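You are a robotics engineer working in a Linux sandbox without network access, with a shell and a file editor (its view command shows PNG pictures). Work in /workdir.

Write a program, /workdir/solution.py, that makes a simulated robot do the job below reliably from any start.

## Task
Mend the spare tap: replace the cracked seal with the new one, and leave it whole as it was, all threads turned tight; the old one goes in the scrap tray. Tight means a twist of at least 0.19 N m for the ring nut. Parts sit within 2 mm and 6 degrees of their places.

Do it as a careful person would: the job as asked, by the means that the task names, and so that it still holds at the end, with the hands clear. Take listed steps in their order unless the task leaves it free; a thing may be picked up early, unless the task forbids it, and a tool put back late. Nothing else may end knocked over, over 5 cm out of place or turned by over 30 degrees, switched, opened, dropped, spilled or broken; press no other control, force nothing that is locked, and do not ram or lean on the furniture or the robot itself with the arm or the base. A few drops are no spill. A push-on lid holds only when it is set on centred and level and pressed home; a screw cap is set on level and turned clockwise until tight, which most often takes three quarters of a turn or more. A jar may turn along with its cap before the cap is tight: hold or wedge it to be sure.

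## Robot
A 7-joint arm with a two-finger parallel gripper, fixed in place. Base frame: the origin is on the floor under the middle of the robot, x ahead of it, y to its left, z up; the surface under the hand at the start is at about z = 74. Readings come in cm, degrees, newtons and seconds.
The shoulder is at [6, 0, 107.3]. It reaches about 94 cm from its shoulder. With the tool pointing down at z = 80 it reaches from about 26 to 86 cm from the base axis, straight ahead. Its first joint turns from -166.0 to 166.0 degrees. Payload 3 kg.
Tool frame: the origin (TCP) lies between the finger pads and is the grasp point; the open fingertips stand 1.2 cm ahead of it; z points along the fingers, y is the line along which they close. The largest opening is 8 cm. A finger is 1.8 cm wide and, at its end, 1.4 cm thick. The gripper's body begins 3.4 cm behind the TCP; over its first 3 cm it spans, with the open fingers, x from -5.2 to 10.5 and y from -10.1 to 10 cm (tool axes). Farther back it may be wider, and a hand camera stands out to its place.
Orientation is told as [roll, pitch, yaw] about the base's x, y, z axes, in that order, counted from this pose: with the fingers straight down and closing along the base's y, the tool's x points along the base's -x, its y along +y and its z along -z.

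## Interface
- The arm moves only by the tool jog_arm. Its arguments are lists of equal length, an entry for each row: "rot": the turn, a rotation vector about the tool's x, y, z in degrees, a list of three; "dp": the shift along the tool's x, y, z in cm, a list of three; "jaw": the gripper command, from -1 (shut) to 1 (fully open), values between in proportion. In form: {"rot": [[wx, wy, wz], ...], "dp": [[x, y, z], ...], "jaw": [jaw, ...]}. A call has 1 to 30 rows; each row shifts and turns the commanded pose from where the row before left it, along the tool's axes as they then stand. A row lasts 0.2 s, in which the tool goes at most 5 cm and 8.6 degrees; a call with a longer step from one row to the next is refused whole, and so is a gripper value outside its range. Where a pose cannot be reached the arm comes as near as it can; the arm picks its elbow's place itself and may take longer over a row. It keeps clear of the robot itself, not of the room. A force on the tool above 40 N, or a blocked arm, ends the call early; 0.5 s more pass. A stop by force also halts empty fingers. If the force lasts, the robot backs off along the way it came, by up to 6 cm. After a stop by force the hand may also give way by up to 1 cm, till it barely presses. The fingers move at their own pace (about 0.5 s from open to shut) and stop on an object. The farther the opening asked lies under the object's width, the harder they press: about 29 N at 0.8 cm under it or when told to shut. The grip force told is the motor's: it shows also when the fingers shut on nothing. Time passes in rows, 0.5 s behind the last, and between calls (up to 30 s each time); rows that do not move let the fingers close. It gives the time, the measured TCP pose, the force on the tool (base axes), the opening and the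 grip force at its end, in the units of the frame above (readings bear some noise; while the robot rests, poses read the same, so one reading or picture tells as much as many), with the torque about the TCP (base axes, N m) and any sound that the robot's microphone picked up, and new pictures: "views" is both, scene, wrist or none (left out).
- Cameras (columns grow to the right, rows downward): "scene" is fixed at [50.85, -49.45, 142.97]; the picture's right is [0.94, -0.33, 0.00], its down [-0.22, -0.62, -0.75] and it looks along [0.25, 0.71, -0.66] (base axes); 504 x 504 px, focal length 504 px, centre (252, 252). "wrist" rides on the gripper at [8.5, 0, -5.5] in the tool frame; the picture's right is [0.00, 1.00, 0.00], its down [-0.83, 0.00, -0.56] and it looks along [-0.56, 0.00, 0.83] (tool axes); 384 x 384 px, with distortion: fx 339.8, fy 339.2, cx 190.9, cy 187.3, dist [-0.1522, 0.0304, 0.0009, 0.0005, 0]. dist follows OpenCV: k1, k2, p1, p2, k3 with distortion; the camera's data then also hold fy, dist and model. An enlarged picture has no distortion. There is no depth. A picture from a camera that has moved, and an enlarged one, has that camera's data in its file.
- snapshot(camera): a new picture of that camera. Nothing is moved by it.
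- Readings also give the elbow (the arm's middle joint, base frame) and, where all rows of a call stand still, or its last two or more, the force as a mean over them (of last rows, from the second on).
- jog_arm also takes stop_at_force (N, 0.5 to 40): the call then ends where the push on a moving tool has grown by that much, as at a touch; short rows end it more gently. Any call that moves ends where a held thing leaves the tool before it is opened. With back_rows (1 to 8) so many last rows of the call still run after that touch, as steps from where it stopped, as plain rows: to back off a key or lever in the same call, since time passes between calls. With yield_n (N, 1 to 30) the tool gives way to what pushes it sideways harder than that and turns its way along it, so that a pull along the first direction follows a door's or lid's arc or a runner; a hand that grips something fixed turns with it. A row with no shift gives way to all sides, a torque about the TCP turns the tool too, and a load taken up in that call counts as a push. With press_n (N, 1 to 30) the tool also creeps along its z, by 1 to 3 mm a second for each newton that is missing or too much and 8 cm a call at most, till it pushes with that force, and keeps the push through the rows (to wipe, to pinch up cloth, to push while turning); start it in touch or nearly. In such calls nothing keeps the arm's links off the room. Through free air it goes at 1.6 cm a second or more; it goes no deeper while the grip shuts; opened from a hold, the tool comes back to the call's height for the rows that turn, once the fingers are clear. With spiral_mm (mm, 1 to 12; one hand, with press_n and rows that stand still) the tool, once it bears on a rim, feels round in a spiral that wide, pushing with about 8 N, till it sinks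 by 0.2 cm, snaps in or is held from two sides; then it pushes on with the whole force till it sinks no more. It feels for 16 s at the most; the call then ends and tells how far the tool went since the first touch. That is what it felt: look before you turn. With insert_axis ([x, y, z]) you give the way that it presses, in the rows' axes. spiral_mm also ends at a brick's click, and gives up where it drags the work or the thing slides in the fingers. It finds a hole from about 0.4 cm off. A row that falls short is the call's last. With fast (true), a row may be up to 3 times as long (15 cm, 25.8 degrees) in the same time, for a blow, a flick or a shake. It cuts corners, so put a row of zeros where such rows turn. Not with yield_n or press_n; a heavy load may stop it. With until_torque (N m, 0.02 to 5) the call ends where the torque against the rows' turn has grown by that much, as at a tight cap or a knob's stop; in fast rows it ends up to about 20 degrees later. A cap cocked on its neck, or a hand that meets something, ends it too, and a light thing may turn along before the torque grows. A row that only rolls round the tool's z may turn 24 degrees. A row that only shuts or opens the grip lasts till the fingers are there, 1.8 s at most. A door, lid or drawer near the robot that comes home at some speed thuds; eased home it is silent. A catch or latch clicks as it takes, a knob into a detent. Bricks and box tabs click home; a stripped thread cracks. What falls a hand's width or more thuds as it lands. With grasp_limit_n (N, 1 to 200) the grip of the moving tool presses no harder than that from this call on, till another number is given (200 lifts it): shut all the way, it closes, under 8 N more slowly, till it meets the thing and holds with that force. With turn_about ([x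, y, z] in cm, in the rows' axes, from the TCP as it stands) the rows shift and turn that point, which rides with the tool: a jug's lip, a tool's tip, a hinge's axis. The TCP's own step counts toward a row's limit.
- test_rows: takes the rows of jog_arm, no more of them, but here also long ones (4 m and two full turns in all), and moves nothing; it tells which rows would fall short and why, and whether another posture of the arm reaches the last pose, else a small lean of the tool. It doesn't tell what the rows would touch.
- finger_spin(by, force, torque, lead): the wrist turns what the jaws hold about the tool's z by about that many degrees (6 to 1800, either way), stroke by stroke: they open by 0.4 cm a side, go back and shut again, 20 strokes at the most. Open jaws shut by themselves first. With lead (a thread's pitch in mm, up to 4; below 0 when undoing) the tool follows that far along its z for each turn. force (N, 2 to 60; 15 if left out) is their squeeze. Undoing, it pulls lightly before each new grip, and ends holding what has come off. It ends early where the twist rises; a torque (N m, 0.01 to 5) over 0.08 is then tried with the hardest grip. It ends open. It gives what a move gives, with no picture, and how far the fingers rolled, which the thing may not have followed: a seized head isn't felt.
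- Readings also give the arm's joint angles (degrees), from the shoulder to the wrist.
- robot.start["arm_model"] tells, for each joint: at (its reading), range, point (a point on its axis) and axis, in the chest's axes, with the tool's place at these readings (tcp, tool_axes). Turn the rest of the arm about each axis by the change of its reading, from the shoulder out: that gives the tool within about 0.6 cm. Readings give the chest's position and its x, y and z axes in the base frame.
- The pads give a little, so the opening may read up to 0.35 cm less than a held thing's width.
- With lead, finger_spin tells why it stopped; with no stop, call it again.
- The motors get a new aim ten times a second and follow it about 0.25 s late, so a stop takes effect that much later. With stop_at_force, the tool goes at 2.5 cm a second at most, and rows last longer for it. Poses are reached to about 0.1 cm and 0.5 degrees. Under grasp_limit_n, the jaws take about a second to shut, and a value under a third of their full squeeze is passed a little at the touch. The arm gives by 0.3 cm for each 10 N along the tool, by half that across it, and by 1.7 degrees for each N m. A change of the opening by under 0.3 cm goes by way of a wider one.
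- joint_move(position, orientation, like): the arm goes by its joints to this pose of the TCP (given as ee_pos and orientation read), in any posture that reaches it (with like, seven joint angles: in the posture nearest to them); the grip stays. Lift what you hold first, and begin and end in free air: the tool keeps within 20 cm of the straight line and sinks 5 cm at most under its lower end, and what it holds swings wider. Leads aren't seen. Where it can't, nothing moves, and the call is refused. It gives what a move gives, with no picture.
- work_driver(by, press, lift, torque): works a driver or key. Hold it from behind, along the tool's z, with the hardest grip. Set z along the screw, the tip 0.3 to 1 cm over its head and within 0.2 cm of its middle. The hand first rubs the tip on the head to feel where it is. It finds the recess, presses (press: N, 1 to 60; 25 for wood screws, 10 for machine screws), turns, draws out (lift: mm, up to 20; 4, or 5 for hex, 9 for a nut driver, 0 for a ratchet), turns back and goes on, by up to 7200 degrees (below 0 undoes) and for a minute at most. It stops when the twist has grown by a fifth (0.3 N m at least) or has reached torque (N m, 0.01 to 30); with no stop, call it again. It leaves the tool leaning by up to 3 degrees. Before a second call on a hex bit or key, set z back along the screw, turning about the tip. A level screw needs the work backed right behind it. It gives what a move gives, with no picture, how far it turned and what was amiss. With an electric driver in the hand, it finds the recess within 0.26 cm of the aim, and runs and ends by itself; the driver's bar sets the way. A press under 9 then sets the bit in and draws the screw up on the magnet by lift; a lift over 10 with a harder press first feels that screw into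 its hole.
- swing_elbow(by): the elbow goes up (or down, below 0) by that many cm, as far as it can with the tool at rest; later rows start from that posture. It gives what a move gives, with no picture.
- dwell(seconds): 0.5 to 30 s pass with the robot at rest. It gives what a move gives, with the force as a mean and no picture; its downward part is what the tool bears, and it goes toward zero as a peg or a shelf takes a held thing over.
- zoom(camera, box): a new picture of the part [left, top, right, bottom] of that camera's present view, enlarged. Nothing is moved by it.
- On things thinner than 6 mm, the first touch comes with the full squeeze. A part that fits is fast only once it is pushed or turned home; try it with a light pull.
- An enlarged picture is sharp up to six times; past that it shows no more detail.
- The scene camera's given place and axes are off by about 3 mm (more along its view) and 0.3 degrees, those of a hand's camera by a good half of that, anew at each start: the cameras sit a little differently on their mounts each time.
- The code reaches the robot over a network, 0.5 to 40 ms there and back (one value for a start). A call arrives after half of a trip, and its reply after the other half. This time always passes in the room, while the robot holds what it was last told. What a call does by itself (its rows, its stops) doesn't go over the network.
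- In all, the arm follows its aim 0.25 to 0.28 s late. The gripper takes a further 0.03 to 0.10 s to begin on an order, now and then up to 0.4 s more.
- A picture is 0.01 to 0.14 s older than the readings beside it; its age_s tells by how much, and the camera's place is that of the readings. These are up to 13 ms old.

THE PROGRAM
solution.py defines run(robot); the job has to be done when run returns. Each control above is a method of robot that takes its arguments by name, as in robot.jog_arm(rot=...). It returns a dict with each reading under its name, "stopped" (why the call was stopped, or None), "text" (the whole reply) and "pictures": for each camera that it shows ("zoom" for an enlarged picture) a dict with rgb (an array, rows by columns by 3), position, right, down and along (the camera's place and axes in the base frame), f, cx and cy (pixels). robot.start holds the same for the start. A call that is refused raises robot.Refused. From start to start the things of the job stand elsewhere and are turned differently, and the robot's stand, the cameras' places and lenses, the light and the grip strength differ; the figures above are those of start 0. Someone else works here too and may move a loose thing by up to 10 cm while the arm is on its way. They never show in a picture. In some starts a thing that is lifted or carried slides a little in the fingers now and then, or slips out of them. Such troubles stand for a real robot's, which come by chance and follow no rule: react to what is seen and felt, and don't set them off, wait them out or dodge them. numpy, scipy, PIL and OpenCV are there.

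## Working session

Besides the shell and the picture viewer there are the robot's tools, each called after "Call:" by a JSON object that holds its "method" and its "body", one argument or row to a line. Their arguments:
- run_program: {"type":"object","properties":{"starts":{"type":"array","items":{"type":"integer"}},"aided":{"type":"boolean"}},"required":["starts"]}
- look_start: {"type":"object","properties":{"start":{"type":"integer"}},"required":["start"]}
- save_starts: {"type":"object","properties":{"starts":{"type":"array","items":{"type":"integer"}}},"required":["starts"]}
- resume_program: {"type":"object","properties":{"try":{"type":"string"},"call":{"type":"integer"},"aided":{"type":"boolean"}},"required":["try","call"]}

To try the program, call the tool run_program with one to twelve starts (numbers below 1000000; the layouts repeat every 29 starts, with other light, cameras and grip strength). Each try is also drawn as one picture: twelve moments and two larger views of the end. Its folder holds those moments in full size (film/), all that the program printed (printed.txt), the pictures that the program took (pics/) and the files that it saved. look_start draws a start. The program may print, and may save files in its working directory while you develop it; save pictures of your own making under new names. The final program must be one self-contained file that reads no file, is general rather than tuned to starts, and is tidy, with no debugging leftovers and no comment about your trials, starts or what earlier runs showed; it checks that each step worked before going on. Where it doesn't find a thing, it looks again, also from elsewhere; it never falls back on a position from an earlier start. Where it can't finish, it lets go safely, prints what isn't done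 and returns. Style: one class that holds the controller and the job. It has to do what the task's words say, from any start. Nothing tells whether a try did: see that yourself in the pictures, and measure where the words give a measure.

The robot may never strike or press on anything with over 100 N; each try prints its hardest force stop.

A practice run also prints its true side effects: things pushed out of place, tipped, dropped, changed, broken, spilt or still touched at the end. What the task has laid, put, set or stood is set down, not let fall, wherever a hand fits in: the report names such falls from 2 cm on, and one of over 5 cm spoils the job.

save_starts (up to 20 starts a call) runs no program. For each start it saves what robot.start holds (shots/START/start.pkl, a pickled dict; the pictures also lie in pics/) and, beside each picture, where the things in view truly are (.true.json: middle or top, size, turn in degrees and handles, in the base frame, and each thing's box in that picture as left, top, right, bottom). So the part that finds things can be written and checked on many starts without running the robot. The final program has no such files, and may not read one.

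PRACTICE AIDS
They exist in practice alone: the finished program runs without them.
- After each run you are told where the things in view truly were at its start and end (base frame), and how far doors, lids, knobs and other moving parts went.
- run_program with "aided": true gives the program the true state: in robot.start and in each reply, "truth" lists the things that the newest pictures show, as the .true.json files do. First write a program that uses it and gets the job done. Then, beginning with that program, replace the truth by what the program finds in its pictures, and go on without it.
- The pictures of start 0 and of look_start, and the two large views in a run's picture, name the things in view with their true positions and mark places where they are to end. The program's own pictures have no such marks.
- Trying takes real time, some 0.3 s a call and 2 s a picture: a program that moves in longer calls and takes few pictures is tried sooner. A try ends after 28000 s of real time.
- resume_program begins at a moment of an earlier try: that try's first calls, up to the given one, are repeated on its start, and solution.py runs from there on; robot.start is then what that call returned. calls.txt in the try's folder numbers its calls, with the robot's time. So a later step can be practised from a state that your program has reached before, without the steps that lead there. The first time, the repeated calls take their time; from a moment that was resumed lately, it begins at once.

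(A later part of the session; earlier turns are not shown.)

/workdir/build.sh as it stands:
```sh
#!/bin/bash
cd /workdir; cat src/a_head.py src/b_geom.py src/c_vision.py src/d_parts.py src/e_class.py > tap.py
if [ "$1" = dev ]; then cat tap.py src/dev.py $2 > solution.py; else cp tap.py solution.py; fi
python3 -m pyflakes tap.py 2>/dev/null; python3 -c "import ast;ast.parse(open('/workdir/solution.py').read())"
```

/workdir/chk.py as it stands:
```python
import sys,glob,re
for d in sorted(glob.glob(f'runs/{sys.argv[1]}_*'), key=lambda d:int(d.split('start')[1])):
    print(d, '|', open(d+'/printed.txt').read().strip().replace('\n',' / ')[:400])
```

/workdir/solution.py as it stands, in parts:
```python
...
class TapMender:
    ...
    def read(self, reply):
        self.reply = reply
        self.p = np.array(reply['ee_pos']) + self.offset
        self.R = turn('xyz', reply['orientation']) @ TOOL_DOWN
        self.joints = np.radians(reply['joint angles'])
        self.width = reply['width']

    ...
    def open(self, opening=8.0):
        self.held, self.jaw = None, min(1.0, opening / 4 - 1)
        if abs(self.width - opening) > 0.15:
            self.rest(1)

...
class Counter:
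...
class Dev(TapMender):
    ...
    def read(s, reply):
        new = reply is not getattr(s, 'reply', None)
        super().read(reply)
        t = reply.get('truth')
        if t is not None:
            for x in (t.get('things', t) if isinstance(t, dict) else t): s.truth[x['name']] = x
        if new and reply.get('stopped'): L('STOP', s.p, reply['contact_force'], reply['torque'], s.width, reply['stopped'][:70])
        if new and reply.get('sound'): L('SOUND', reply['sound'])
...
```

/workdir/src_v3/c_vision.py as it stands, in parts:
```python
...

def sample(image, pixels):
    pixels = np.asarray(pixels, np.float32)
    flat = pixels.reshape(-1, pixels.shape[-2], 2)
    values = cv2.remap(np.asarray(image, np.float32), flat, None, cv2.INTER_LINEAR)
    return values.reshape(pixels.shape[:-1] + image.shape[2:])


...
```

```bash
cd /workdir && sed -n 831,1230p src/e_class.py
```

```text
        for aside in NUDGES:
            self.settle(*tool_at(part['entry'] + 0.4, aside))
            if self.slide_to(max(depth, part['entry'] - 2), 6, 0.2) and depth < part['entry'] - 2:
                self.give_way()
                self.slide_to(depth, 7, 0.4)
            if self.held_height() < depth + 0.3:
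                return
            self.slide_to(part['entry'] + 0.6, 9, 0.5)
            self.measure_hold()
        self.dressed &= self.held != 'spout'
        raise RuntimeError(f'the {self.held} does not go down on the tap')

    def press_home(self, force, doubt=0.25):
        """Sets the held part, which is just over its seat, firmly down on it."""
        seat = PARTS[self.held]['seat']
        for _ in range(3):
            if self.slide_to(seat - 0.6 - doubt, force, 0.12):
                raise RuntimeError(f'no seat is felt under the {self.held}')
            if self.held_height() < seat + doubt:
                return
        raise RuntimeError(f'the {self.held} stands proud of its seat')

    # ---- setting fallen parts right

    def seize(self, name, p, R):
        """Takes a part in whatever attitude it lies. It counts as lost until it is seen again."""
        self.come_down(name, p, R, (name,))
        self.lose(name)
        self.squeeze(25)
        if self.width < 0.4:
            raise RuntimeError(f'the fingers shut on nothing instead of on the {name}')
        origin, axes = self.poses[name]
        self.held, self.grip, self.in_hand = name, self.width, (self.R.T @ (origin - self.p), self.R.T @ axes)

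    def lay_out(self, poses, path):
        """Carries the held part to an open place, takes the tool along a path there and lets go. The
        path, and the poses that the part goes through, are told from that place and may be turned."""
        name, plan = self.held, np.concatenate([placed(footprint(self.held), pose) for pose in poses])
        spins = [turn('z', swing) for swing in range(-180, 180, 30)]
        option, spot = self.roomy_place([(angle_between(spin, LEVEL) / 120, plan @ spin.T,
                                          [(spin @ p, spin @ R) for p, R in (path[0], path[-1])]) for spin in spins], True)
        (p, R), *onward = [(spot + spins[option] @ p, spins[option] @ R) for p, R in path]
        self.travel(p + 3 * UP, R)
        self.feel(p, R, 3, 0.2)
        self.squeeze(3)
        for p, R in onward:
            self.move(p, R, 1.0, spin=4)
        self.poses[name] = at_height(spot, self.table), LEVEL
        self.open(min(8.0, self.width + 2))
        self.move(self.p - 4 * self.R[:, 2], self.R, 1.0)

    def move_aside(self, name):
        """Moves a part out of a cramped place, by any grip that there is room for."""
        (origin, axes), grips = self.poses[name], []
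        outline = placed(SHAPES[name][:, 0], (origin, axes))
        for point, opening, skew in HOLDS.get(name, [((0, 0, 0.7), 6.7, 90)]):
            centre, choices = placed(point, (origin, axes)), []
            for swing, tilt, lift in product(np.arange(0, 360, 22.5), (0, 22, 44), (0, 0.9)):
                R = side_hand(azimuth_of(axes[:, 0]) + swing, tilt)
                p = at_height(centre, max(centre[2] + lift, self.table + 0.2 + hand_depth(R, opening)))
                if abs(wrap(2 * swing)) <= 2 * skew and not (tilt and inside_hand((outline - p) @ R)):
                    choices.append((tilt / 30 + lift, p, R))
            grips.append((*self.roomiest(choices, opening, (name,)), opening))
        p, R, opening = max(grips, key=lambda grip: min(self.clearance(*grip, (name,)), 0.7) - grip[1][2, 2])
        if self.clearance(p, R, opening, (name,)) < -MAP_MARGIN:
            raise RuntimeError(f'the {name} lies where the hand cannot get at it')
        self.open(opening)
        self.travel(p + 18 * UP, R)
        self.seize(name, p, R)
        pose = rolling(name, (np.zeros(3), axes), UP, 0)[0]
        p, R = self.tool_for(pose)
        self.lay_out([pose], [(at_height(p, max(p[2] - 0.8, hand_depth(R, opening))), R)])

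    def turn_over(self, name):
        """Rights a part that lies upside down: as far as it can by the hand's own lean, and the rest
        by tipping it over its edge on the table while it pivots between the pads."""
        (origin, axes), (height, pivot, back, ahead) = self.poses[name], TURNING[name]
        bearings = [azimuth_of(axes[:, 0])] if name == 'lever' else self.bearing(origin) + np.arange(-120, 121, 30)
        choices = []
        for R in (hand(bearing, back) for bearing in bearings):
            p = origin + height * axes[:, 2] - R @ pivot
            choices.append((0, p - R[:, 2] * max(0, self.table + 0.2 + hand_depth(R, 8) - p[2]), R))
        p, R = self.roomiest(choices, self.opening(name), (name,))
        if not self.approach(name, p, R, self.opening(name)):
            return
        self.seize(name, p, R)
        axis, pivot = R[:, 1], placed(height * UP, self.in_hand) * (1, 0, 1)
        poses = rolling(name, (np.zeros(3), turn_about(axis, back + ahead) @ axes), axis, 150 - back - ahead)
        path = []
        for pose, lean in zip(poses, np.linspace(ahead, 45, len(poses))):
            R = turn_about(axis, back + lean) @ self.R
            p = placed(height * UP, pose) - R @ pivot
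            path.append((at_height(p, max(p[2] - 0.15, hand_depth(R, self.width) + 0.2)), R))
        self.lay_out([poses[0], poses[-1]], path)

    def topple(self, name):
        """Tips a part that lies on its side onto its base, by pressing lightly on its top and dragging that along."""
        (origin, axes), (_, _, radius, length) = self.poses[name], BOXES[name][0]
        forth = heading(azimuth_of(-axes[:, 2]))
        top = origin + (0.9 - 0.42 * length) * forth + (radius + 1.2) * UP
        p, R = self.roomiest([(0, top, hand(azimuth_of(side * forth))) for side in (-1, 1)], 0, (name,))
        sweep = placed(footprint(name), (origin + radius * forth, turn_about(np.cross(UP, forth), 90) @ axes))
        if self.heights((name,))[cells(sweep)].any() or self.clearance(p + 2 * radius * forth, R, 0, (name,)) < 0:
            self.move_aside(name)
        elif self.approach(name, p, R, 0):
            self.lose(name)
            if self.feel(p - UP, R, 2, 0.3):
                self.line(self.p + 1.8 * radius * forth, R, 0.16, eased=False, press_n=3)
            self.move(self.p + 6 * UP, R, 2.2)

    def dress_spout(self):
        """Sees to it that the glide ring lies squarely on the spout, which stands on the table. The fingers
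        shut round its top from several sides: that centres the ring, and tells by its width whether it is there."""
        origin, axes = self.poses['spout']
        p, azimuth = origin + 5.1 * UP, azimuth_of(axes[:, 0])
        azimuth += 180 * (abs(wrap(azimuth - self.bearing(origin) - 45)) > 90)
        turns, widths = [hand(azimuth + swing) for swing in (45, -45, 0, 45, -45)], []
        if min(self.clearance(p, R, without=('spout',)) for R in turns[:3]) < 0 or lean_of(axes) > 3 or origin[2] > self.table + 0.3:
            self.move_aside('spout')
            return
        self.open()
        self.travel(p + 8 * UP, turns[0])
        self.come_down('spout', p, turns[0], ('spout',))
        for R in turns:
            self.move(p, R)
            self.squeeze(15)
            widths.append(self.width)
            self.open()
        self.move(p + 8 * UP, self.R, 2.2)
        self.dressed = np.median(widths) > PARTS['glide ring']['width'] - 0.1
        if not self.dressed:
            self.fetch_glide_ring()

    def fetch_glide_ring(self):
        """Finds the glide ring, which has come off the spout, and lays it on again."""
        top = self.poses['spout'][0] + 5 * UP
        self.poses['glide ring'] = self.poses['spout']
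        self.lose('glide ring')
        self.pick_up('glide ring')
        pose = top, turn('z', self.bearing(top) + 45)
        p, R = self.tool_for(pose)
        self.travel(p + 3 * UP, R)
        self.measure_hold()
        p, R = self.tool_for(pose)
        self.settle(p + UP, R)
        if not self.feel(p - 0.6 * UP, R, 3, 0.15):
            raise RuntimeError('the spout is not felt under the glide ring')
        self.lose(self.release(7))

    # ---- the nut

    def twist(self, angle, lead, step=24, **options):
        """Lets the fingers move, then rolls the tool, clockwise from above if angle is positive."""
        count = max(1, int(np.ceil(abs(angle) / step)))
        parts = np.r_[0, np.full(count, angle / count)]
        return self.jog(np.outer(parts, UP), np.outer(parts * lead / 360, UP), **options)

    def roll_of_hand(self):
        """The hand's turn from the arm's bearing, counted through the wrist's own range."""
        return wrap(azimuth_of(self.R[:, 1]) - 90 - self.bearing(self.p) - sum(STROKE) / 2) + sum(STROKE) / 2

    def reach_back(self, roll):
        """Opens the fingers and rolls them round the nut to a new turn."""
        self.jaw = 0.5
        self.twist(self.roll_of_hand() - roll, 0)
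        nut = self.poses['nut'][0]
        self.move(at_height(nut, max(nut[2], self.seat('nut')[0][2]) + PARTS['nut']['grasp'][2]), hand(self.bearing(nut) + roll))

    def turn_nut(self, angle, force, lead=PITCH, **options):
        """Grips and turns the nut and keeps count of its height. Returns whether it went all the way."""
        before, self.jaw = self.roll_of_hand(), -1.0
        done = self.twist(angle, lead, grasp_limit_n=force, **options)
        self.check_width('nut', PARTS['nut']['width'])
        origin, axes = self.poses['nut']
        self.poses['nut'] = origin + (self.roll_of_hand() - before) / 360 * PITCH * UP, axes
        return done

    def nut_is_free(self):
        """Gives the nut a light pull."""
        p, R = self.p, self.R
        self.squeeze(25)
        self.give_way()
        if self.feel(self.p + 0.7 * UP, R, 6, 0.1):
            self.move(p, R)
            return False
        self.poses['nut'] = self.poses['nut'][0] + self.p - p, self.poses['nut'][1]
        return True

    def unscrew_nut(self):
        self.held = None
        for stroke in range(16):
            self.reach_back(STROKE[0])
            if not self.turn_nut(STROKE[0] - STROKE[1], 200 if stroke < 2 else 15):
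                raise RuntimeError(f"the hand was stopped while undoing the nut ({self.reply['stopped']})")
            if self.poses['nut'][0][2] > self.seat('nut')[0][2] + 0.98 and self.nut_is_free():
                self.take_hold('nut')
                return
        raise RuntimeError('the nut does not come off its thread')

    def screw_on_nut(self):
        """Runs the nut down its thread and turns it tight."""
        for stroke in range(16):
            if not self.turn_nut(self.roll_of_hand() - STROKE[0], 15, until_torque=0.12) and self.tighten_nut():
                return
            self.reach_back(STROKE[1])
        raise RuntimeError('the nut does not come tight')

    def tighten_nut(self):
        """Turns on with the hardest grip. Returns whether the nut bore well over the twist asked for."""
        self.reach_back(STROKE[1] - 60)
        self.squeeze(200)
        slack, borne = self.reply['torque'][2], 0
        for _ in range(14):
            self.turn_nut(6, 200, lead=0, step=3)
            twist = self.reply['torque'][2] - slack
            borne += twist > 1.25 * TIGHT
            if twist > 2.2 * TIGHT or borne >= 5:
                return True
        return False

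    # ---- the steps of the job

    def fetch(self, name):
        """Takes a part in hand: off the tap, where it is the topmost, or from wherever else it is."""
        if not self.on_tap(name):
            return self.pick_up(name)
        origin, axes = self.poses[name]
        if 'seal' in name:
            if self.seated(name):
                self.poses[name] = self.seat(name)
            p, R = self.shaft_grip()
            p = p + self.poses[name][0] - self.seat(name)[0]
            self.open()
            self.travel(p + 16 * UP, R)
        elif name == 'spout':
            p, R = self.table_grip(name)
            self.travel(p + 13 * UP, R)
        elif name == 'lever':
            p, R = placed(PARTS[name]['grasp'], (origin, axes)), hand(azimuth_of(axes[:, 0]) + 180)
            self.travel(at_height(p, self.p[2]), R)
        else:
            p, R = origin + PARTS[name]['grasp'], hand(azimuth_of(self.R[:, 1]) - 90)
        self.grasp(name, p, R, ('body',))
        if name == 'nut':
            self.unscrew_nut()
        self.lift_off()

    def take_off(self, name):
        """Takes the topmost part off the tap and lays it on the table."""
        self.locate(name)
        self.fetch(name)
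        self.park()

    def scrap_old_seal(self):
        name = 'old seal'
        self.locate(name)
        if self.in_tray(name):
            return
        self.fetch(name)
        for _ in range(3):
            p, R = self.tray_grip()
            self.travel(p + 17 * UP, R)
            if self.follow_tray() < 1.5:
                break
        self.measure_hold()
        R = self.R
        p = self.poses['tray'][0] + 2.4 * UP - R @ (self.in_hand[0] + self.in_hand[1][:, 2] / 2)
        self.move(p + 5 * UP, R)
        if self.feel(p + 0.6 * UP, R, 5) or not self.feel(p - 1.8 * UP, R, 2.5, 0.15):
            raise RuntimeError('the floor of the tray was not felt where it should be')
        self.release(6.3)
        self.poses[name] = at_height(self.poses[name][0], self.table + 0.4), LEVEL
        if not self.confirm(name):
            self.hunt(name)
        if not self.in_tray(name):
            raise RuntimeError('the old seal does not lie in the tray')

    def in_tray(self, name):
        origin, axes = self.poses['tray']
        return np.all(abs((self.poses[name][0] - origin) @ axes) < (4.5, 3.5, 1.5))

    def follow_tray(self):
        """Finds the tray from where the hand is, or else from higher up. Returns how far it has moved."""
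        old = self.poses['tray']
        for distance in (0, 45, 55):
            if distance:
                self.rise(self.table + distance - 12)
            view = self.photo()
            for reach, spin in ((1.6, 12), (12, 45)):
                pose = search_outline([view], TRAY[::2], old, LEVEL, (reach, reach, 0, 0, 0, spin), (0.4, 0.4, 0, 0, 0, 4))[0]
                pose, share = fit_outline([view], TRAY, pose, LEVEL, (0.3, 0.3, 0, 0, 0, 2))
                r, g, b = sample(log_colour(view, 1), project(view, rectangle(10, 8, 1, 10)[:, 0] @ pose[1].T + pose[0])).T
                if share > 0.35 and np.mean(r - g > 0.5) > 0.55:
                    self.poses['tray'] = pose
                    return np.linalg.norm(pose[0] - old[0])
        raise RuntimeError('the scrap tray is not to be seen')

    def fit_new_seal(self):
        """The seal can be picked off the table only with a steep hand and seated only with a level
        one, so the hand swings round it, lightly held, once the shaft keeps it upright."""
        name = 'new seal'
        self.locate(name)
        if self.on_tap(name) and not self.seated(name):
            self.take_off(name)
        if not self.on_tap(name):
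            self.inspect_tap()
            self.pick_up(name)
            level = self.shaft_grip()[1]
            azimuth = azimuth_of(level[:, 2])
            self.lower_onto_tap(turn('z', azimuth + 180), 9.6)
            centre = self.held_pose()[0] + UP / 2
            pivot = self.R.T @ (centre - self.p)
            self.squeeze(4)
            for tilt in (55, 66, 78, 70):
                R = side_hand(azimuth, tilt)
                self.move(centre - R @ pivot, R, spin=4)
            self.squeeze(8)
            self.in_hand = pivot - R.T @ UP / 2, R.T @ turn('z', azimuth + 180)
            self.give_way()
            self.slide_to(PARTS[name]['seat'] + 1, 6, 0.3)
            self.press_home(3, 0.9)
            self.release(8)
        self.check_seated(name)

    def put_on(self, name):
        """Takes a part from the table and sets it in its seat; one left on the tap by a failed attempt comes off first."""
        self.locate(name)
        if self.on_tap(name) and (name == 'nut' or not self.seated(name)):
            self.take_off(name)
        if not self.on_tap(name):
            self.pick_up(name)
            (origin, axes), turned = self.poses['body'], turn('z', azimuth_of(self.held_pose()[1][:, 0]))
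            if name == 'nut':
                self.lower_onto_tap(turn('z', self.bearing(origin) + 135), 12.3)
                self.poses[name], self.held = self.held_pose(), None
                self.screw_on_nut()
                self.take_hold(name)
            else:
                if name == 'cover' and angle_between(turned, axes) > 65:
                    axes = turned       # it is round, and not worth a long swing of the wrist
                self.lower_onto_tap(axes, PARTS[name]['seat'] + 0.3)
                self.press_home(7)
            self.release(self.opening(name))
        self.check_seated(name)

    def seated(self, name):
        (origin, axes), (place, square) = self.poses[name], self.seat(name)
        if name in ('lever', 'spout') and abs(wrap(azimuth_of(axes[:, 0]) - azimuth_of(square[:, 0]))) > 5:
            return False
        return abs(origin[2] - place[2]) < 0.45 and (name != 'spout' or self.dressed)

    def check_seated(self, name):
        if not self.seen_on_tap(name):
            raise RuntimeError(f'the {name} is not seen on the tap')
        if not self.seated(name):
            raise RuntimeError(f'the {name} does not sit as it should')

    def clear_hand(self):
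        """Lays down whatever is held and lifts the open hand out of the work."""
        try:
            if self.held and self.held not in self.lost:
                if np.linalg.norm((self.held_pose()[0] - self.poses['body'][0])[:2]) < 2:
                    self.lift_off()
                self.park()
        except RuntimeError as trouble:
            print(f'While emptying the hand: {trouble}')
        if self.held:
            self.lose(self.held)
            self.poses[self.held], self.held = self.held_pose(), None
            self.feel(at_height(self.p, self.table + hand_depth(self.R, 8) + 0.2), self.R, 4, 0.3)
        self.open(min(8.0, self.width + 2.5))
        self.line(at_height(self.p, max(self.p[2], self.table + 24)), self.R, 2.0)

    def steps(self):
        steps = [('find the tap', self.find_tap), ('look the table over', self.plan_room)]
        steps += [(f'take off the {name}', partial(self.take_off, name)) for name in ('lever', 'cover', 'nut', 'spout')]
        steps += [('put the old seal in the tray', self.scrap_old_seal), ('fit the new seal', self.fit_new_seal)]
        return steps + [(f'put back the {name}', partial(self.put_on, name)) for name in ('spout', 'nut', 'cover', 'lever')]

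    def work(self):
        steps = self.steps()
        for index, (words, step) in enumerate(steps):
            for attempt in range(ATTEMPTS):
                try:
                    if attempt and index > 1:
                        self.inspect_tap()
                    step()
                    break
                except (RuntimeError, ValueError, self.robot.Refused) as trouble:
                    print(f'Trying to {words}: {trouble}')
                    self.clear_hand()
            else:
                print('Not done: ' + '; '.join(words for words, _ in steps[index:]))
                return
        self.clear_hand()
        print('The tap is whole again with its new seal, and the old seal lies in the tray.')


def run(robot):
    TapMender(robot).work()
```

```bash
cd /workdir && python3 chk.py 043 2>&1 | head -60; ls runs | grep ^043; cat lg.sh rl.sh; ./build.sh; python3 - <<'E'
import ast,re,collections
src=open('solution.py').read()
t=ast.parse(src)
names=[n.name for n in ast.walk(t) if isinstance(n,ast.FunctionDef)]+[x.id for n in t.body if isinstance(n,ast.Assign) for tt in n.targets for x in ast.walk(tt) if isinstance(x,ast.Name)]
for n in names:
    c=len(re.findall(r'\b'+n+r'\b',src))
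    if c<2: print('unused',n)
attrs=collections.Counter(re.findall(r'self\.(\w+)',src))
print([a for a,c in attrs.items() if c<2 and a not in names])
print(max(len(l) for l in src.splitlines()), len(src.splitlines()))
E
```

```text
runs/043_start65 | The tap is whole again with its new seal, and the old seal lies in the tray.
runs/043_start66 | The tap is whole again with its new seal, and the old seal lies in the tray.
runs/043_start67 | The tap is whole again with its new seal, and the old seal lies in the tray.
runs/043_start68 | The tap is whole again with its new seal, and the old seal lies in the tray.
runs/043_start69 | Trying to put back the spout: the spout is not seen as it should sit in the fingers / The tap is whole again with its new seal, and the old seal lies in the tray.
runs/043_start70 | Trying to fit the new seal: the fingers shut to 0.0 cm instead of on the new seal / The tap is whole again with its new seal, and the old seal lies in the tray.
runs/043_start71 | Trying to put back the nut: the fingers shut to 0.0 cm instead of on the nut / The tap is whole again with its new seal, and the old seal lies in the tray.
runs/043_start72 | The tap is whole again with its new seal, and the old seal lies in the tray.
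runs/043_start73 | Trying to put back the lever: the fingers shut to 0.0 cm instead of on the lever / The tap is whole again with its new seal, and the old seal lies in the tray.
runs/043_start74 | The tap is whole again with its new seal, and the old seal lies in the tray.
runs/043_start75 | Trying to put back the cover: the hand met something on its way down to the cover / The tap is whole again with its new seal, and the old seal lies in the tray.
runs/043_start76 | Trying to fit the new seal: the hand met something on its way down to the new seal / The tap is whole again with its new seal, and the old seal lies in the tray.
043_start65
043_start66
043_start67
043_start68
043_start69
043_start70
043_start71
043_start72
043_start73
043_start74
043_start75
043_start76
#!/bin/bash
# lg.sh run from to
awk -v a=$2 -v b=$3 '$1>=a && $1<=b' runs/$1/log.txt | grep -v -e turn_nut -e settle | cut -c1-${4:-190}
#!/bin/bash
# rl.sh run from [n] : recovery log
awk -v a=$2 '$1>=a' runs/$1/log.txt | grep -v -e ' fit o' -e '!! take_off' -e '!! put_on' -e clear_hand -e inspect_tap -e turn_nut -e parking_place -e release -e measure_hold -e ' hunt ' -e 'changed by as much' -e seen_on_tap -e give_way -e nut_is -e ' grasp ' | sed -E 's/  +/ /g; s/\[[0-9.]+s\]//' | cut -c1-175 | head -n ${3:-60}
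unused on_plane
unused run
unused __init__
[]
136 1767
```

```bash
cd /workdir && grep -n on_plane src/*.py; for s in 69 75 76; do echo "== $s"; grep -n '!!' runs/043_start$s/log.txt | head -5 | cut -c1-200; done; cat src/dev.py | head -145
```

```text
src/c_vision.py:15:def on_plane(view, pixel, z):
== 69
116: 401.1     !! measure_hold RuntimeError('the spout is not seen as it should sit in the fingers')
117: 401.1    !! lower_onto_tap RuntimeError('the spout is not seen as it should sit in the fingers')
118: 401.1   !! put_on RuntimeError('the spout is not seen as it should sit in the fingers')
== 75
161: 541.6    !! grasp RuntimeError('the hand met something on its way down to the cover')
162: 541.6   !! put_on RuntimeError('the hand met something on its way down to the cover')
== 76
95: 326.1    !! grasp RuntimeError('the hand met something on its way down to the new seal')
96: 326.1   !! fit_new_seal RuntimeError('the hand met something on its way down to the new seal')


# ================= dev instrumentation (never part of the final file)
import pickle as _pk, time as _tm
from PIL import Image as _Im
np.set_printoptions(precision=2, suppress=True, linewidth=200)
_S = dict(n=0, me=None, log=open('log.txt', 'w'), depth=0)
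def L(*a):
    me = _S['me']
    print('%6.1f' % (me.reply['time_s'] if me else 0), ' ' * _S['depth'], *a, file=_S['log'], flush=True)
_fit = fit_outline
def fit_outline(views, edges, pose, frame, spread):
    out, share = _fit(views, edges, pose, frame, spread)
    if edges is DOT: return out, share
    v = views[0]; _S['k'] = _S.get('k', 0) + 1
    im = cv2.resize(v['rgb'], None, fx=1.5, fy=1.5, interpolation=cv2.INTER_CUBIC); px, n, sh = outline_pixels(v, edges, out)
    for u in px[sh]: cv2.circle(im, tuple(((u + .5) * 1.5 - .5).round().astype(int).tolist()), 1, (255, 255, 0), -1)
    _Im.fromarray(im).save('o%03d.jpg' % _S['k'], quality=88)
    L('fit o%03d v%s' % (_S['k'], v.get('id')), len(edges), out[0], 'az %.1f lean %.1f share %.2f' % (azimuth_of(out[1][:, 0]), lean_of(out[1]), share))
    return out, share
_pol = polish
def polish(views, edges, pose, spread):
    score, out = _pol(views, edges, pose, spread)
    _S.setdefault('pol', []).append('%.2f/%.0f' % (score, lean_of(out[1])))
    return score, out
_bm = best_match
def best_match(name, views, *a):
    _S['pol'] = []; out = _bm(name, views, *a)
    if out:
        for v in views:
            _S['k'] = _S.get('k', 0) + 1
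            im = cv2.resize(v['rgb'], None, fx=1.5, fy=1.5, interpolation=cv2.INTER_CUBIC); px, n, sh = outline_pixels(v, SHAPES[name], out)
            for u in px[sh]: cv2.circle(im, tuple(((u + .5) * 1.5 - .5).round().astype(int).tolist()), 1, (255, 255, 0), -1)
            _Im.fromarray(im).save('o%03d.jpg' % _S['k'], quality=88)
    L('match', name, [v.get('id') for v in views], ' '.join(_S['pol']), 'o%03d' % _S['k'] if out else '')
    return out
NAMES = {'lever': 'tap lever', 'cover': 'cover ring', 'nut': 'ring nut', 'spout': 'tap spout', 'glide ring': 'glide ring', 'old seal': 'cracked seal', 'new seal': 'new seal', 'body': 'tap body', 'tray': 'scrap'}
class Counter:
    def __init__(s, r): s._r = r; s.n = 0; s.start = r.start; s.Refused = r.Refused
    def __getattr__(s, k):
        f = getattr(s._r, k)
        def g(**a):
            s.n += 1; return f(**a)
        return g
RESUME = None   # (state file) written at the start of each step
LAST = 99; VERBOSE = False; PATCH = lambda s: None
class Dev(TapMender):
    def __init__(s, robot):
        s.truth = {}; s.first = 0
        if RESUME:
            d = _pk.load(open(RESUME, 'rb')); new = robot.start; robot = Counter(robot); robot.start = d.pop('start'); robot.n = d.pop('ncall')
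            super().__init__(robot); _S['me'] = s; s.__dict__.update(d); s.read(new if 'ee_pos' in new else s.reply); PATCH(s)
        else:
            super().__init__(Counter(robot)); _S['me'] = s
    def steps(s):
        def w(i, f):
            done = []
            def g():
                if not done:
                    done.append(1); _S['i'] = i; s.save(i)
                f()
            return g
        return [(t, w(i, f)) for i, (t, f) in enumerate(super().steps())][s.first:LAST + 1]
    def save(s, i):
        d = {k: v for k, v in s.__dict__.items() if k not in ('robot', 'calibration')}; d.update(first=i, ncall=s.robot.n, start=s.robot.start)
        _pk.dump(d, open('st%02d_%d.pkl' % (i, s.robot.n), 'wb'))
    def read(s, reply):
        new = reply is not getattr(s, 'reply', None)
        super().read(reply)
        t = reply.get('truth')
        if t is not None:
            for x in (t.get('things', t) if isinstance(t, dict) else t): s.truth[x['name']] = x
        if new and reply.get('stopped'): L('STOP', s.p, reply['contact_force'], reply['torque'], s.width, reply['stopped'][:70])
        if new and reply.get('sound'): L('SOUND', reply['sound'])
    def work(s):
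        try: super().work()
        finally: s.save(_S['i'] + 1)
    def hand_view(s, reply, kind):
        t = reply.get('truth')
        if t is not None:
            for x in (t.get('things', t) if isinstance(t, dict) else t): s.truth[x['name']] = x
        v = super().hand_view(reply, kind); _S['n'] += 1; v['id'] = _S['n']
        _pk.dump(dict(v, tcp=s.p, R=s.R, poses=dict(s.poses), held=s.held, in_hand=s.in_hand, table=s.table, truth=dict(s.truth), mount=s.mount), open('v%03d.pkl' % _S['n'], 'wb'))
        return v
    def settle(s, p, R, within=0.05):
        n = s.robot.n; e = []
        mv = s.move
        def m2(*a, **k):
            mv(*a, **k); e.append((s.p - p).round(2).tolist())
        s.move = m2; e0 = (s.p - p).round(2).tolist()
        try: super().settle(p, R, within)
        finally: del s.move
        if e and VERBOSE: L('settle', e0, e)
    def tr(s, name):
        x = s.truth.get(NAMES[name])
        return '' if not x else 'TRUE %s yaw %s tilt %s %s' % (x.get('centre', x.get('top')), x['yaw'], x.get('tilt'), x.get('foot_top_z', ''))
def _wrap(name, after):
    f = getattr(TapMender, name)
    def g(s, *a, **k):
        t0 = _tm.process_time(); _S['depth'] += 1
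        try: r = f(s, *a, **k)
        except Exception as e:
            L('!!', name, repr(e)[:120]); raise
        finally: _S['depth'] -= 1
        m = after(s, r, *a, **k)
        if m is not None: L(name, m, '[%.1fs]' % (_tm.process_time() - t0) if _tm.process_time() - t0 > 1.5 and name not in ('take_off', 'put_on') else '')
        return r
    setattr(Dev, name, g)
_P = lambda p: '%s az %.1f' % (p[0], azimuth_of(p[1][:, 0]))
_H = lambda s: '%s pitch %.1f w %.2f' % (s.in_hand[0], np.degrees(np.arctan2(s.in_hand[1][0, 2], -s.in_hand[1][2, 2])), s.width)
_Q = lambda s: np.degrees(s.joints).round().astype(int).tolist()
def _map(s, r):
    h = s.heights(); im = np.stack([np.clip(h * 12, 0, 255), s.bare * 90, (h > 0) * 120], -1).astype(np.uint8)
    for p, R in s.kept_free: im[cells(hand_points(8) @ R.T + p)] = 255
    _Im.fromarray(im[::-1, ::-1]).save('map%03d.png' % _S['n'])
    return [(p.round(1).tolist(), round(wrap(azimuth_of(R[:, 2]) - s.bearing(p)))) for p, R in s.kept_free]
for _n, _a in dict(
    calibrate=lambda s, r: 'mount %s table %.2f offset %s body %s %s' % (s.mount, s.table, s.offset, _P(s.poses['body']), s.tr('body')),
    plan_room=_map, parking_place=lambda s, r: (_map(s, r) and None, _P(r), 'clear %.1f' % s.clearance(*s.tool_for(r)))[1:],
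    inspect_tap=lambda s, r, *a: _P(s.poses['body']) + ' ' + s.tr('body'),
    confirm=lambda s, r, n: '%s %s %s %s' % (n, r, _P(s.poses[n]), s.tr(n)),
    hunt=lambda s, r, n: '%s %s %s' % (n, _P(s.poses[n]), s.tr(n)),
    seen_on_tap=lambda s, r, n: '%s %s %s dz %.2f %s' % (n, r, _P(s.poses[n]), s.poses[n][0][2] - s.seat(n)[0][2], s.tr(n)),
    grasp=lambda s, r, n, p, R, w: '%s err %s F %s %s q %s clear %.1f' % (n, s.p - p, s.reply['contact_force'], _H(s), _Q(s), s.clearance(p, R, s.opening(n), w)),
    measure_hold=lambda s, r, **k: '%s %s %s -> %s %s' % (s.held, k, _H(s), s.held_pose()[0], s.tr(s.held)),
    lower_onto_tap=lambda s, r, *a: '%s F %s q %s' % (s.held_pose()[0], s.reply['contact_force'], _Q(s)),
    press_home=lambda s, r, *a: '%s F %s' % (s.held_pose()[0], s.reply['contact_force']),
    give_way=lambda s, r: '%s %s F %s' % (r, s.p, s.reply.get('mean force')),
    turn_nut=lambda s, r, a, f, **k: '%.0f z %.2f tcp %s F %s T %s q3 %d' % (a, s.poses['nut'][0][2], s.p, s.reply['contact_force'], s.reply['torque'][2], _Q(s)[2]),
    nut_is_free=lambda s, r: r, follow_tray=lambda s, r: '%.1f %s %s' % (r, _P(s.poses['tray']), s.tr('tray')),
    swing_over=lambda s, r, *a: None if r else 'FAILED', swing=lambda s, r, p, R, q: None if r else 'REFUSED %s' % np.degrees(q).round(), clear_mast=lambda s, r: '%s %s' % (s.p, _Q(s)), release=lambda s, r, *a: '%s %s' % (r, s.poses[r][0]),
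    new_things=lambda s, r, v: 'v%d %s' % (v['id'], [x.round(1).tolist() for x in r]),
    examine=lambda s, r, n, sp, *a: '%s %s %s %s lean %.0f %s' % (n, sp, r, _P(s.poses[n]), lean_of(s.poses[n][1]), s.tr(n)),
    caught_on_tap=lambda s, r, n, v: '%s %s %s lean %.0f %s' % (n, r, _P(s.poses[n]), lean_of(s.poses[n][1]), s.tr(n)),
    seize=lambda s, r, n, p, R: '%s w %.2f tcp %s F %s q %s' % (n, s.width, s.p, s.reply['contact_force'], _Q(s)),
    turn_over=lambda s, r, n: n, topple=lambda s, r, n: n, move_aside=lambda s, r, n: n, lay_out=lambda s, r, *a: '%s' % s.p, fetch_glide_ring=lambda s, r: '',
    dress_spout=lambda s, r: '%s %s' % (s.dressed, s.tr('glide ring')), squeeze=lambda s, r, f: '%s w %.2f' % (f, s.width) if VERBOSE else None,
    take_off=lambda s, r, n: n + ' =====', put_on=lambda s, r, n: n + ' =====', scrap_old_seal=lambda s, r: '=====', fit_new_seal=lambda s, r: '=====', clear_hand=lambda s, r: s.save(_S['i']) or '',
).items(): _wrap(_n, _a)
def run(robot):
    Dev(robot).work()
```

```bash
cd /workdir && ./lg.sh 043_start69 370 470 200 | head -50; echo; ./lg.sh 043_start75 525 590 200 | head -30; echo; ./lg.sh 043_start76 305 380 200 | head -30
```

```text
 372.3    STOP [16.19 65.78 80.02] [0.3, 0.7, 1.4] [0.03, -0.01, 0.03] 5.0 stopped in row 9: the force on the tool changed by as much as was aske
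 373.4    give_way False [16.19 65.78 80.02] F [0.22, 0.03, 0.55] 
 373.4   press_home [16.79 66.01 78.59] F [-0.2, 0.7, -0.1] 
 376.3   release new seal [16.79 66.01 78.59] 
 381.7     fit o033 v44 90 [16.84 66.1  73.99] az 166.8 lean 0.0 share 1.00
 381.7     fit o034 v45 40 [16.75 66.06 73.99] az 166.8 lean 0.0 share 0.95
 381.7    inspect_tap [16.75 66.06 73.99] az 166.8 TRUE [16.7, 66.2, 82.2] yaw -104.0 tilt 0 [74.0, 90.4] 
 381.7    fit o035 v46 92 [16.76 66.01 78.41] az 166.8 lean 0.0 share 0.93
 381.7   seen_on_tap new seal True [16.76 66.01 78.41] az 166.8 dz -0.07 TRUE [16.8, 66.1, 79.0] yaw 144.0 tilt 0 [78.5, 79.5] 
 381.7  fit_new_seal ===== [5.0s]
 385.2   swing_over FAILED 
 390.1    fit o036 v47 160 [ 4.76 80.14 73.99] az -174.7 lean 0.0 share 0.90
 390.1    fit o037 v47 48 [ 4.76 80.14 73.99] az -175.3 lean 0.0 share 0.55
 390.1   confirm spout True [ 4.76 80.14 73.99] az -175.3 TRUE [-1.4, 79.5, 77.2] yaw -84.0 tilt 0 [74.0, 80.4] 
 396.4   grasp spout err [ 0.12  0.02 -0.03] F [-0.5, 0.2, 0.6] [3.62 0.   4.98] pitch 16.3 w 1.85 q [99, 83, -3, 27, -14, 72, -82] clear 11.9 
 401.1     fit o038 v48 220 [16.2  66.34 91.27] az 167.2 lean 7.9 share 0.34
 401.1     !! measure_hold RuntimeError('the spout is not seen as it should sit in the fingers')
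 401.1    !! lower_onto_tap RuntimeError('the spout is not seen as it should sit in the fingers')
 401.1   !! put_on RuntimeError('the spout is not seen as it should sit in the fingers')
 401.1   parking_place ('[ 4.75 80.06 73.99] az -173.0', 'clear 11.9') [1.9s]
 408.1    fit o039 v49 220 [ 4.33 80.13 78.78] az -172.8 lean 8.3 share 0.37
 408.1   measure_hold spout {} [ 2.88 -0.09  5.86] pitch 24.6 w 1.85 -> [ 4.33 80.13 78.78] TRUE [-1.4, 79.4, 83.2] yaw -84.0 tilt 8 [78.8, 87.5] 
 414.8   STOP [-0.35 79.19 77.98] [0.2, -0.2, 1.3] [-0.02, 0.21, 0.03] 1.85 stopped in row 12: the force on the tool changed by as much as was ask
 417.8   release spout [ 4.64 79.8  73.81] 
 417.8    fit o040 v50 160 [ 4.68 79.75 73.99] az -173.0 lean 0.0 share 0.87
 417.8    fit o041 v50 48 [ 4.68 79.75 73.99] az -176.9 lean 0.0 share 0.56
 417.8   confirm spout True [ 4.68 79.75 73.99] az -176.9 TRUE [-1.6, 79.3, 77.2] yaw -84.0 tilt 0 [74.0, 80.4] 
 421.8  clear_hand  [3.1s]
 426.7   fit o042 v51 91 [16.85 66.1  73.99] az 166.9 lean 0.0 share 1.00
 426.7   fit o043 v52 40 [16.77 66.04 73.99] az 166.9 lean 0.0 share 0.93
 426.7  inspect_tap [16.77 66.04 73.99] az 166.9 TRUE [16.7, 66.2, 82.2] yaw -104.0 tilt 0 [74.0, 90.4] 
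 429.1   swing_over FAILED 
 434.0    fit o044 v53 160 [ 4.63 79.75 73.99] az -176.9 lean 0.0 share 0.87
 434.0    fit o045 v53 48 [ 4.63 79.75 73.99] az -176.6 lean 0.0 share 0.55
 434.0   confirm spout True [ 4.63 79.75 73.99] az -176.6 TRUE [-1.6, 79.3, 77.2] yaw -84.0 tilt 0 [74.0, 80.4] 
 441.9   grasp spout err [ 0.01 -0.02  0.03] F [0.1, -1.4, 0.1] [ 3.77 -0.    5.03] pitch 15.7 w 1.85 q [98, 84, 2, 24, -19, 74, -80] clear 11.5 
 447.9     fit o046 v54 220 [16.72 66.23 92.15] az 166.9 lean 0.7 share 0.51
 447.9    measure_hold spout {} [ 3.61 -0.01  5.19] pitch 16.3 w 1.85 -> [16.72 66.23 92.15] TRUE [10.7, 67.7, 95.6] yaw -103.0 tilt 0 [92.3, 98.8] 
 457.2    give_way False [11.96 67.11 88.72] F [-0.01, -0.08, -1.83] 
 460.3   lower_onto_tap [16.79 66.01 79.86] F [-2.1, 3.0, -2.0] q [98, 41, -12, 94, -10, 49, -71] 
 462.6    STOP [11.96 67.16 83.3 ] [-0.7, 0.8, -2.7] [0.04, 0.05, 0.02] 1.85 stopped in row 9: the force on the tool changed by as much as was aske
 466.5    give_way True [11.98 67.17 83.33] F [-0.58, 0.62, -2.12] 
 467.9    STOP [11.96 67.18 83.3 ] [0.1, 0.6, -1.5] [0.02, 0.02, 0.01] 1.85 stopped in row 4: the force on the tool changed by as much as was aske
 469.0    give_way False [11.96 67.17 83.3 ] F [-0.36, 0.3, -1.81] 
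 469.0   press_home [16.72 66.03 79.29] F [-0.5, 0.7, -1.3] 

 526.3   release nut [76.12 13.56 85.56] 
 530.3     fit o045 v54 90 [76.12 13.51 73.98] az -165.5 lean 0.0 share 0.82
 530.3     fit o046 v55 40 [76.08 13.49 73.98] az -165.5 lean 0.0 share 0.85
 530.3    inspect_tap [76.08 13.49 73.98] az -165.5 TRUE [76.2, 13.5, 82.2] yaw -76.0 tilt 0 [74.0, 90.4] 
 530.3    fit o047 v55 87 [76.11 13.51 85.5 ] az -165.5 lean 0.0 share 0.92
 530.3   seen_on_tap nut True [76.11 13.51 85.5 ] az -165.5 dz 0.01 TRUE [76.2, 13.5, 86.4] yaw -90.0 tilt 0 [85.5, 87.2] 
 530.3  put_on nut ===== 
 536.9    fit o048 v56 160 [60.15 39.52 73.98] az -165.4 lean 0.0 share 0.98
 536.9   confirm cover True [60.15 39.52 73.98] az -165.4 TRUE [60.2, 39.5, 74.7] yaw -75.0 tilt 0 [74.0, 75.4] 
 541.6    STOP [60.18 39.42 76.36] [0.7, -0.1, 0.7] [0.0, 0.0, -0.03] 6.6 stopped in row 6: the force on the tool changed by as much as was aske
 541.6    !! grasp RuntimeError('the hand met something on its way down to the cover')
 541.6   !! put_on RuntimeError('the hand met something on its way down to the cover')
 546.3  clear_hand  
 551.2   fit o049 v57 90 [76.09 13.51 73.98] az -165.5 lean 0.0 share 0.84
 551.2   fit o050 v58 40 [76.07 13.48 73.98] az -165.5 lean 0.0 share 0.90
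 551.2  inspect_tap [76.07 13.48 73.98] az -165.5 TRUE [76.2, 13.5, 82.2] yaw -76.0 tilt 0 [74.0, 90.4] 
 557.9    fit o051 v59 160 [58.65 40.35 73.98] az -165.4 lean 0.0 share 0.07
 557.9   confirm cover False [60.15 39.52 73.98] az -165.4 TRUE [55.2, 43.2, 74.7] yaw -80.0 tilt 0 [74.0, 75.4] 
 562.6    new_things v60 [[55.0, 43.0, 74.0], [98.3, 52.8, 74.0]] 
 569.4     match cover [61, 62] 0.59/0 0.51/180 0.21/90 o053
 569.4    examine cover [55.   43.   73.98] True [55.09 43.27 73.98] az 0.0 lean 0 TRUE [55.2, 43.2, 74.7] yaw -80.0 tilt 0 [74.0, 75.4] [3.7s]
 569.4   hunt cover [55.09 43.27 73.98] az 0.0 TRUE [55.2, 43.2, 74.7] yaw -80.0 tilt 0 [74.0, 75.4] [4.0s]
 577.0    fit o054 v63 160 [55.14 43.26 73.98] az 0.0 lean 0.0 share 0.99
 577.0   confirm cover True [55.14 43.26 73.98] az 0.0 TRUE [55.2, 43.2, 74.7] yaw -80.0 tilt 0 [74.0, 75.4] 
 581.9   grasp cover err [-0.05  0.03 -0.  ] F [-0.2, -0.2, -0.5] [ 0.02 -0.    1.4 ] pitch 0.2 w 4.60 q [40, 46, 2, 100, -2, 34, -44] clear 9.5 
 589.6     fit o055 v64 160 [76.08 13.44 92.36] az 0.1 lean 0.1 share 0.96
 589.6    measure_hold cover {} [ 0.02 -0.03  1.43] pitch 0.2 w 4.60 -> [76.08 13.44 92.36] TRUE [76.1, 13.4, 93.1] yaw -80.0 tilt 0 [92.4, 93.8] 

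 307.6   release old seal [77.36  3.9  75.78] 
 307.6    fit o028 v39 160 [76.96  4.22 74.41] az 0.0 lean 0.0 share 0.85
 307.6   confirm old seal True [76.96  4.22 74.41] az 0.0 TRUE [77.0, 4.3, 74.9] yaw -146.0 tilt 0 [74.4, 75.4] 
 307.6  scrap_old_seal ===== [4.9s]
 312.7    fit o029 v40 87 [68.85 23.7  74.01] az 124.1 lean 0.0 share 0.99
 312.7    fit o030 v41 40 [68.78 23.69 74.01] az 124.1 lean 0.0 share 0.85
 312.7   inspect_tap [68.78 23.69 74.01] az 124.1 TRUE [68.8, 23.8, 82.2] yaw -146.0 tilt 0 [74.0, 90.4] 
 322.5    fit o031 v42 160 [61.94  9.25 74.01] az 0.0 lean 0.0 share 0.99
 322.5   confirm new seal True [61.94  9.25 74.01] az 0.0 TRUE [62.0, 9.3, 74.5] yaw -102.0 tilt 0 [74.0, 75.0] 
 326.1    STOP [61.8   9.01 76.32] [-0.1, 0.4, 0.2] [0.0, 0.03, 0.04] 6.91 stopped in row 5: the force on the tool changed by as much as was aske
 326.1    !! grasp RuntimeError('the hand met something on its way down to the new seal')
 326.1   !! fit_new_seal RuntimeError('the hand met something on its way down to the new seal')
 331.0  clear_hand  
 336.4   fit o032 v43 85 [68.86 23.68 74.01] az 124.1 lean 0.0 share 0.97
 336.4   fit o033 v44 40 [68.79 23.66 74.01] az 124.1 lean 0.0 share 0.80
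 336.4  inspect_tap [68.79 23.66 74.01] az 124.1 TRUE [68.8, 23.8, 82.2] yaw -146.0 tilt 0 [74.0, 90.4] 
 337.8    fit o034 v45 86 [68.83 23.67 74.01] az 124.2 lean 0.0 share 0.95
 337.8    fit o035 v46 40 [68.77 23.68 74.01] az 124.2 lean 0.0 share 0.88
 337.8   inspect_tap [68.77 23.68 74.01] az 124.2 TRUE [68.8, 23.8, 82.2] yaw -146.0 tilt 0 [74.0, 90.4] 
 348.1    fit o036 v47 160 [61.46  8.31 74.01] az 0.0 lean 0.0 share 0.08
 348.1   confirm new seal False [61.94  9.25 74.01] az 0.0 TRUE [63.8, 4.6, 74.5] yaw -101.0 tilt 0 [74.0, 75.0] 
 354.3    new_things v48 [[63.5, 4.5, 74.0], [78.1, 48.0, 74.0]] 
 360.7     match new seal [49, 50] 0.63/0 o038
 360.7    examine new seal [63.5   4.5  74.01] True [63.85  4.49 73.95] az 0.0 lean 0 TRUE [63.8, 4.6, 74.5] yaw -101.0 tilt 0 [74.0, 75.0] 
 360.7   hunt new seal [63.85  4.49 73.95] az 0.0 TRUE [63.8, 4.6, 74.5] yaw -101.0 tilt 0 [74.0, 75.0] 
 367.2    fit o039 v51 160 [63.83  4.51 73.95] az 0.0 lean 0.0 share 1.00
 367.2   confirm new seal True [63.83  4.51 73.95] az 0.0 TRUE [63.8, 4.6, 74.5] yaw -101.0 tilt 0 [74.0, 75.0] 
 375.4   grasp new seal err [-0.01 -0.04 -0.01] F [0.5, -0.4, -0.7] [-1.05 -0.    1.31] pitch 45.1 w 5.03 q [10, 37, -1, 120, -105, 33, -32] clear 3.2 
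```

```bash
cd /workdir && python3 - <<'E'
import re
p='src/c_vision.py'; s=open(p).read()
a=s.index('def on_plane'); b=s.index('def sample')
open(p,'w').write(s[:a]+s[b:])
E
./build.sh; grep -c -i -e truth -e pickle -e 'open(' solution.py; grep -n 'open(' solution.py | grep -v 'self.open(\|def open'; python3 -c "import solution; print(solution.run)"
```

```text
10
<function run at 0x7ff56b1e98a0>
```

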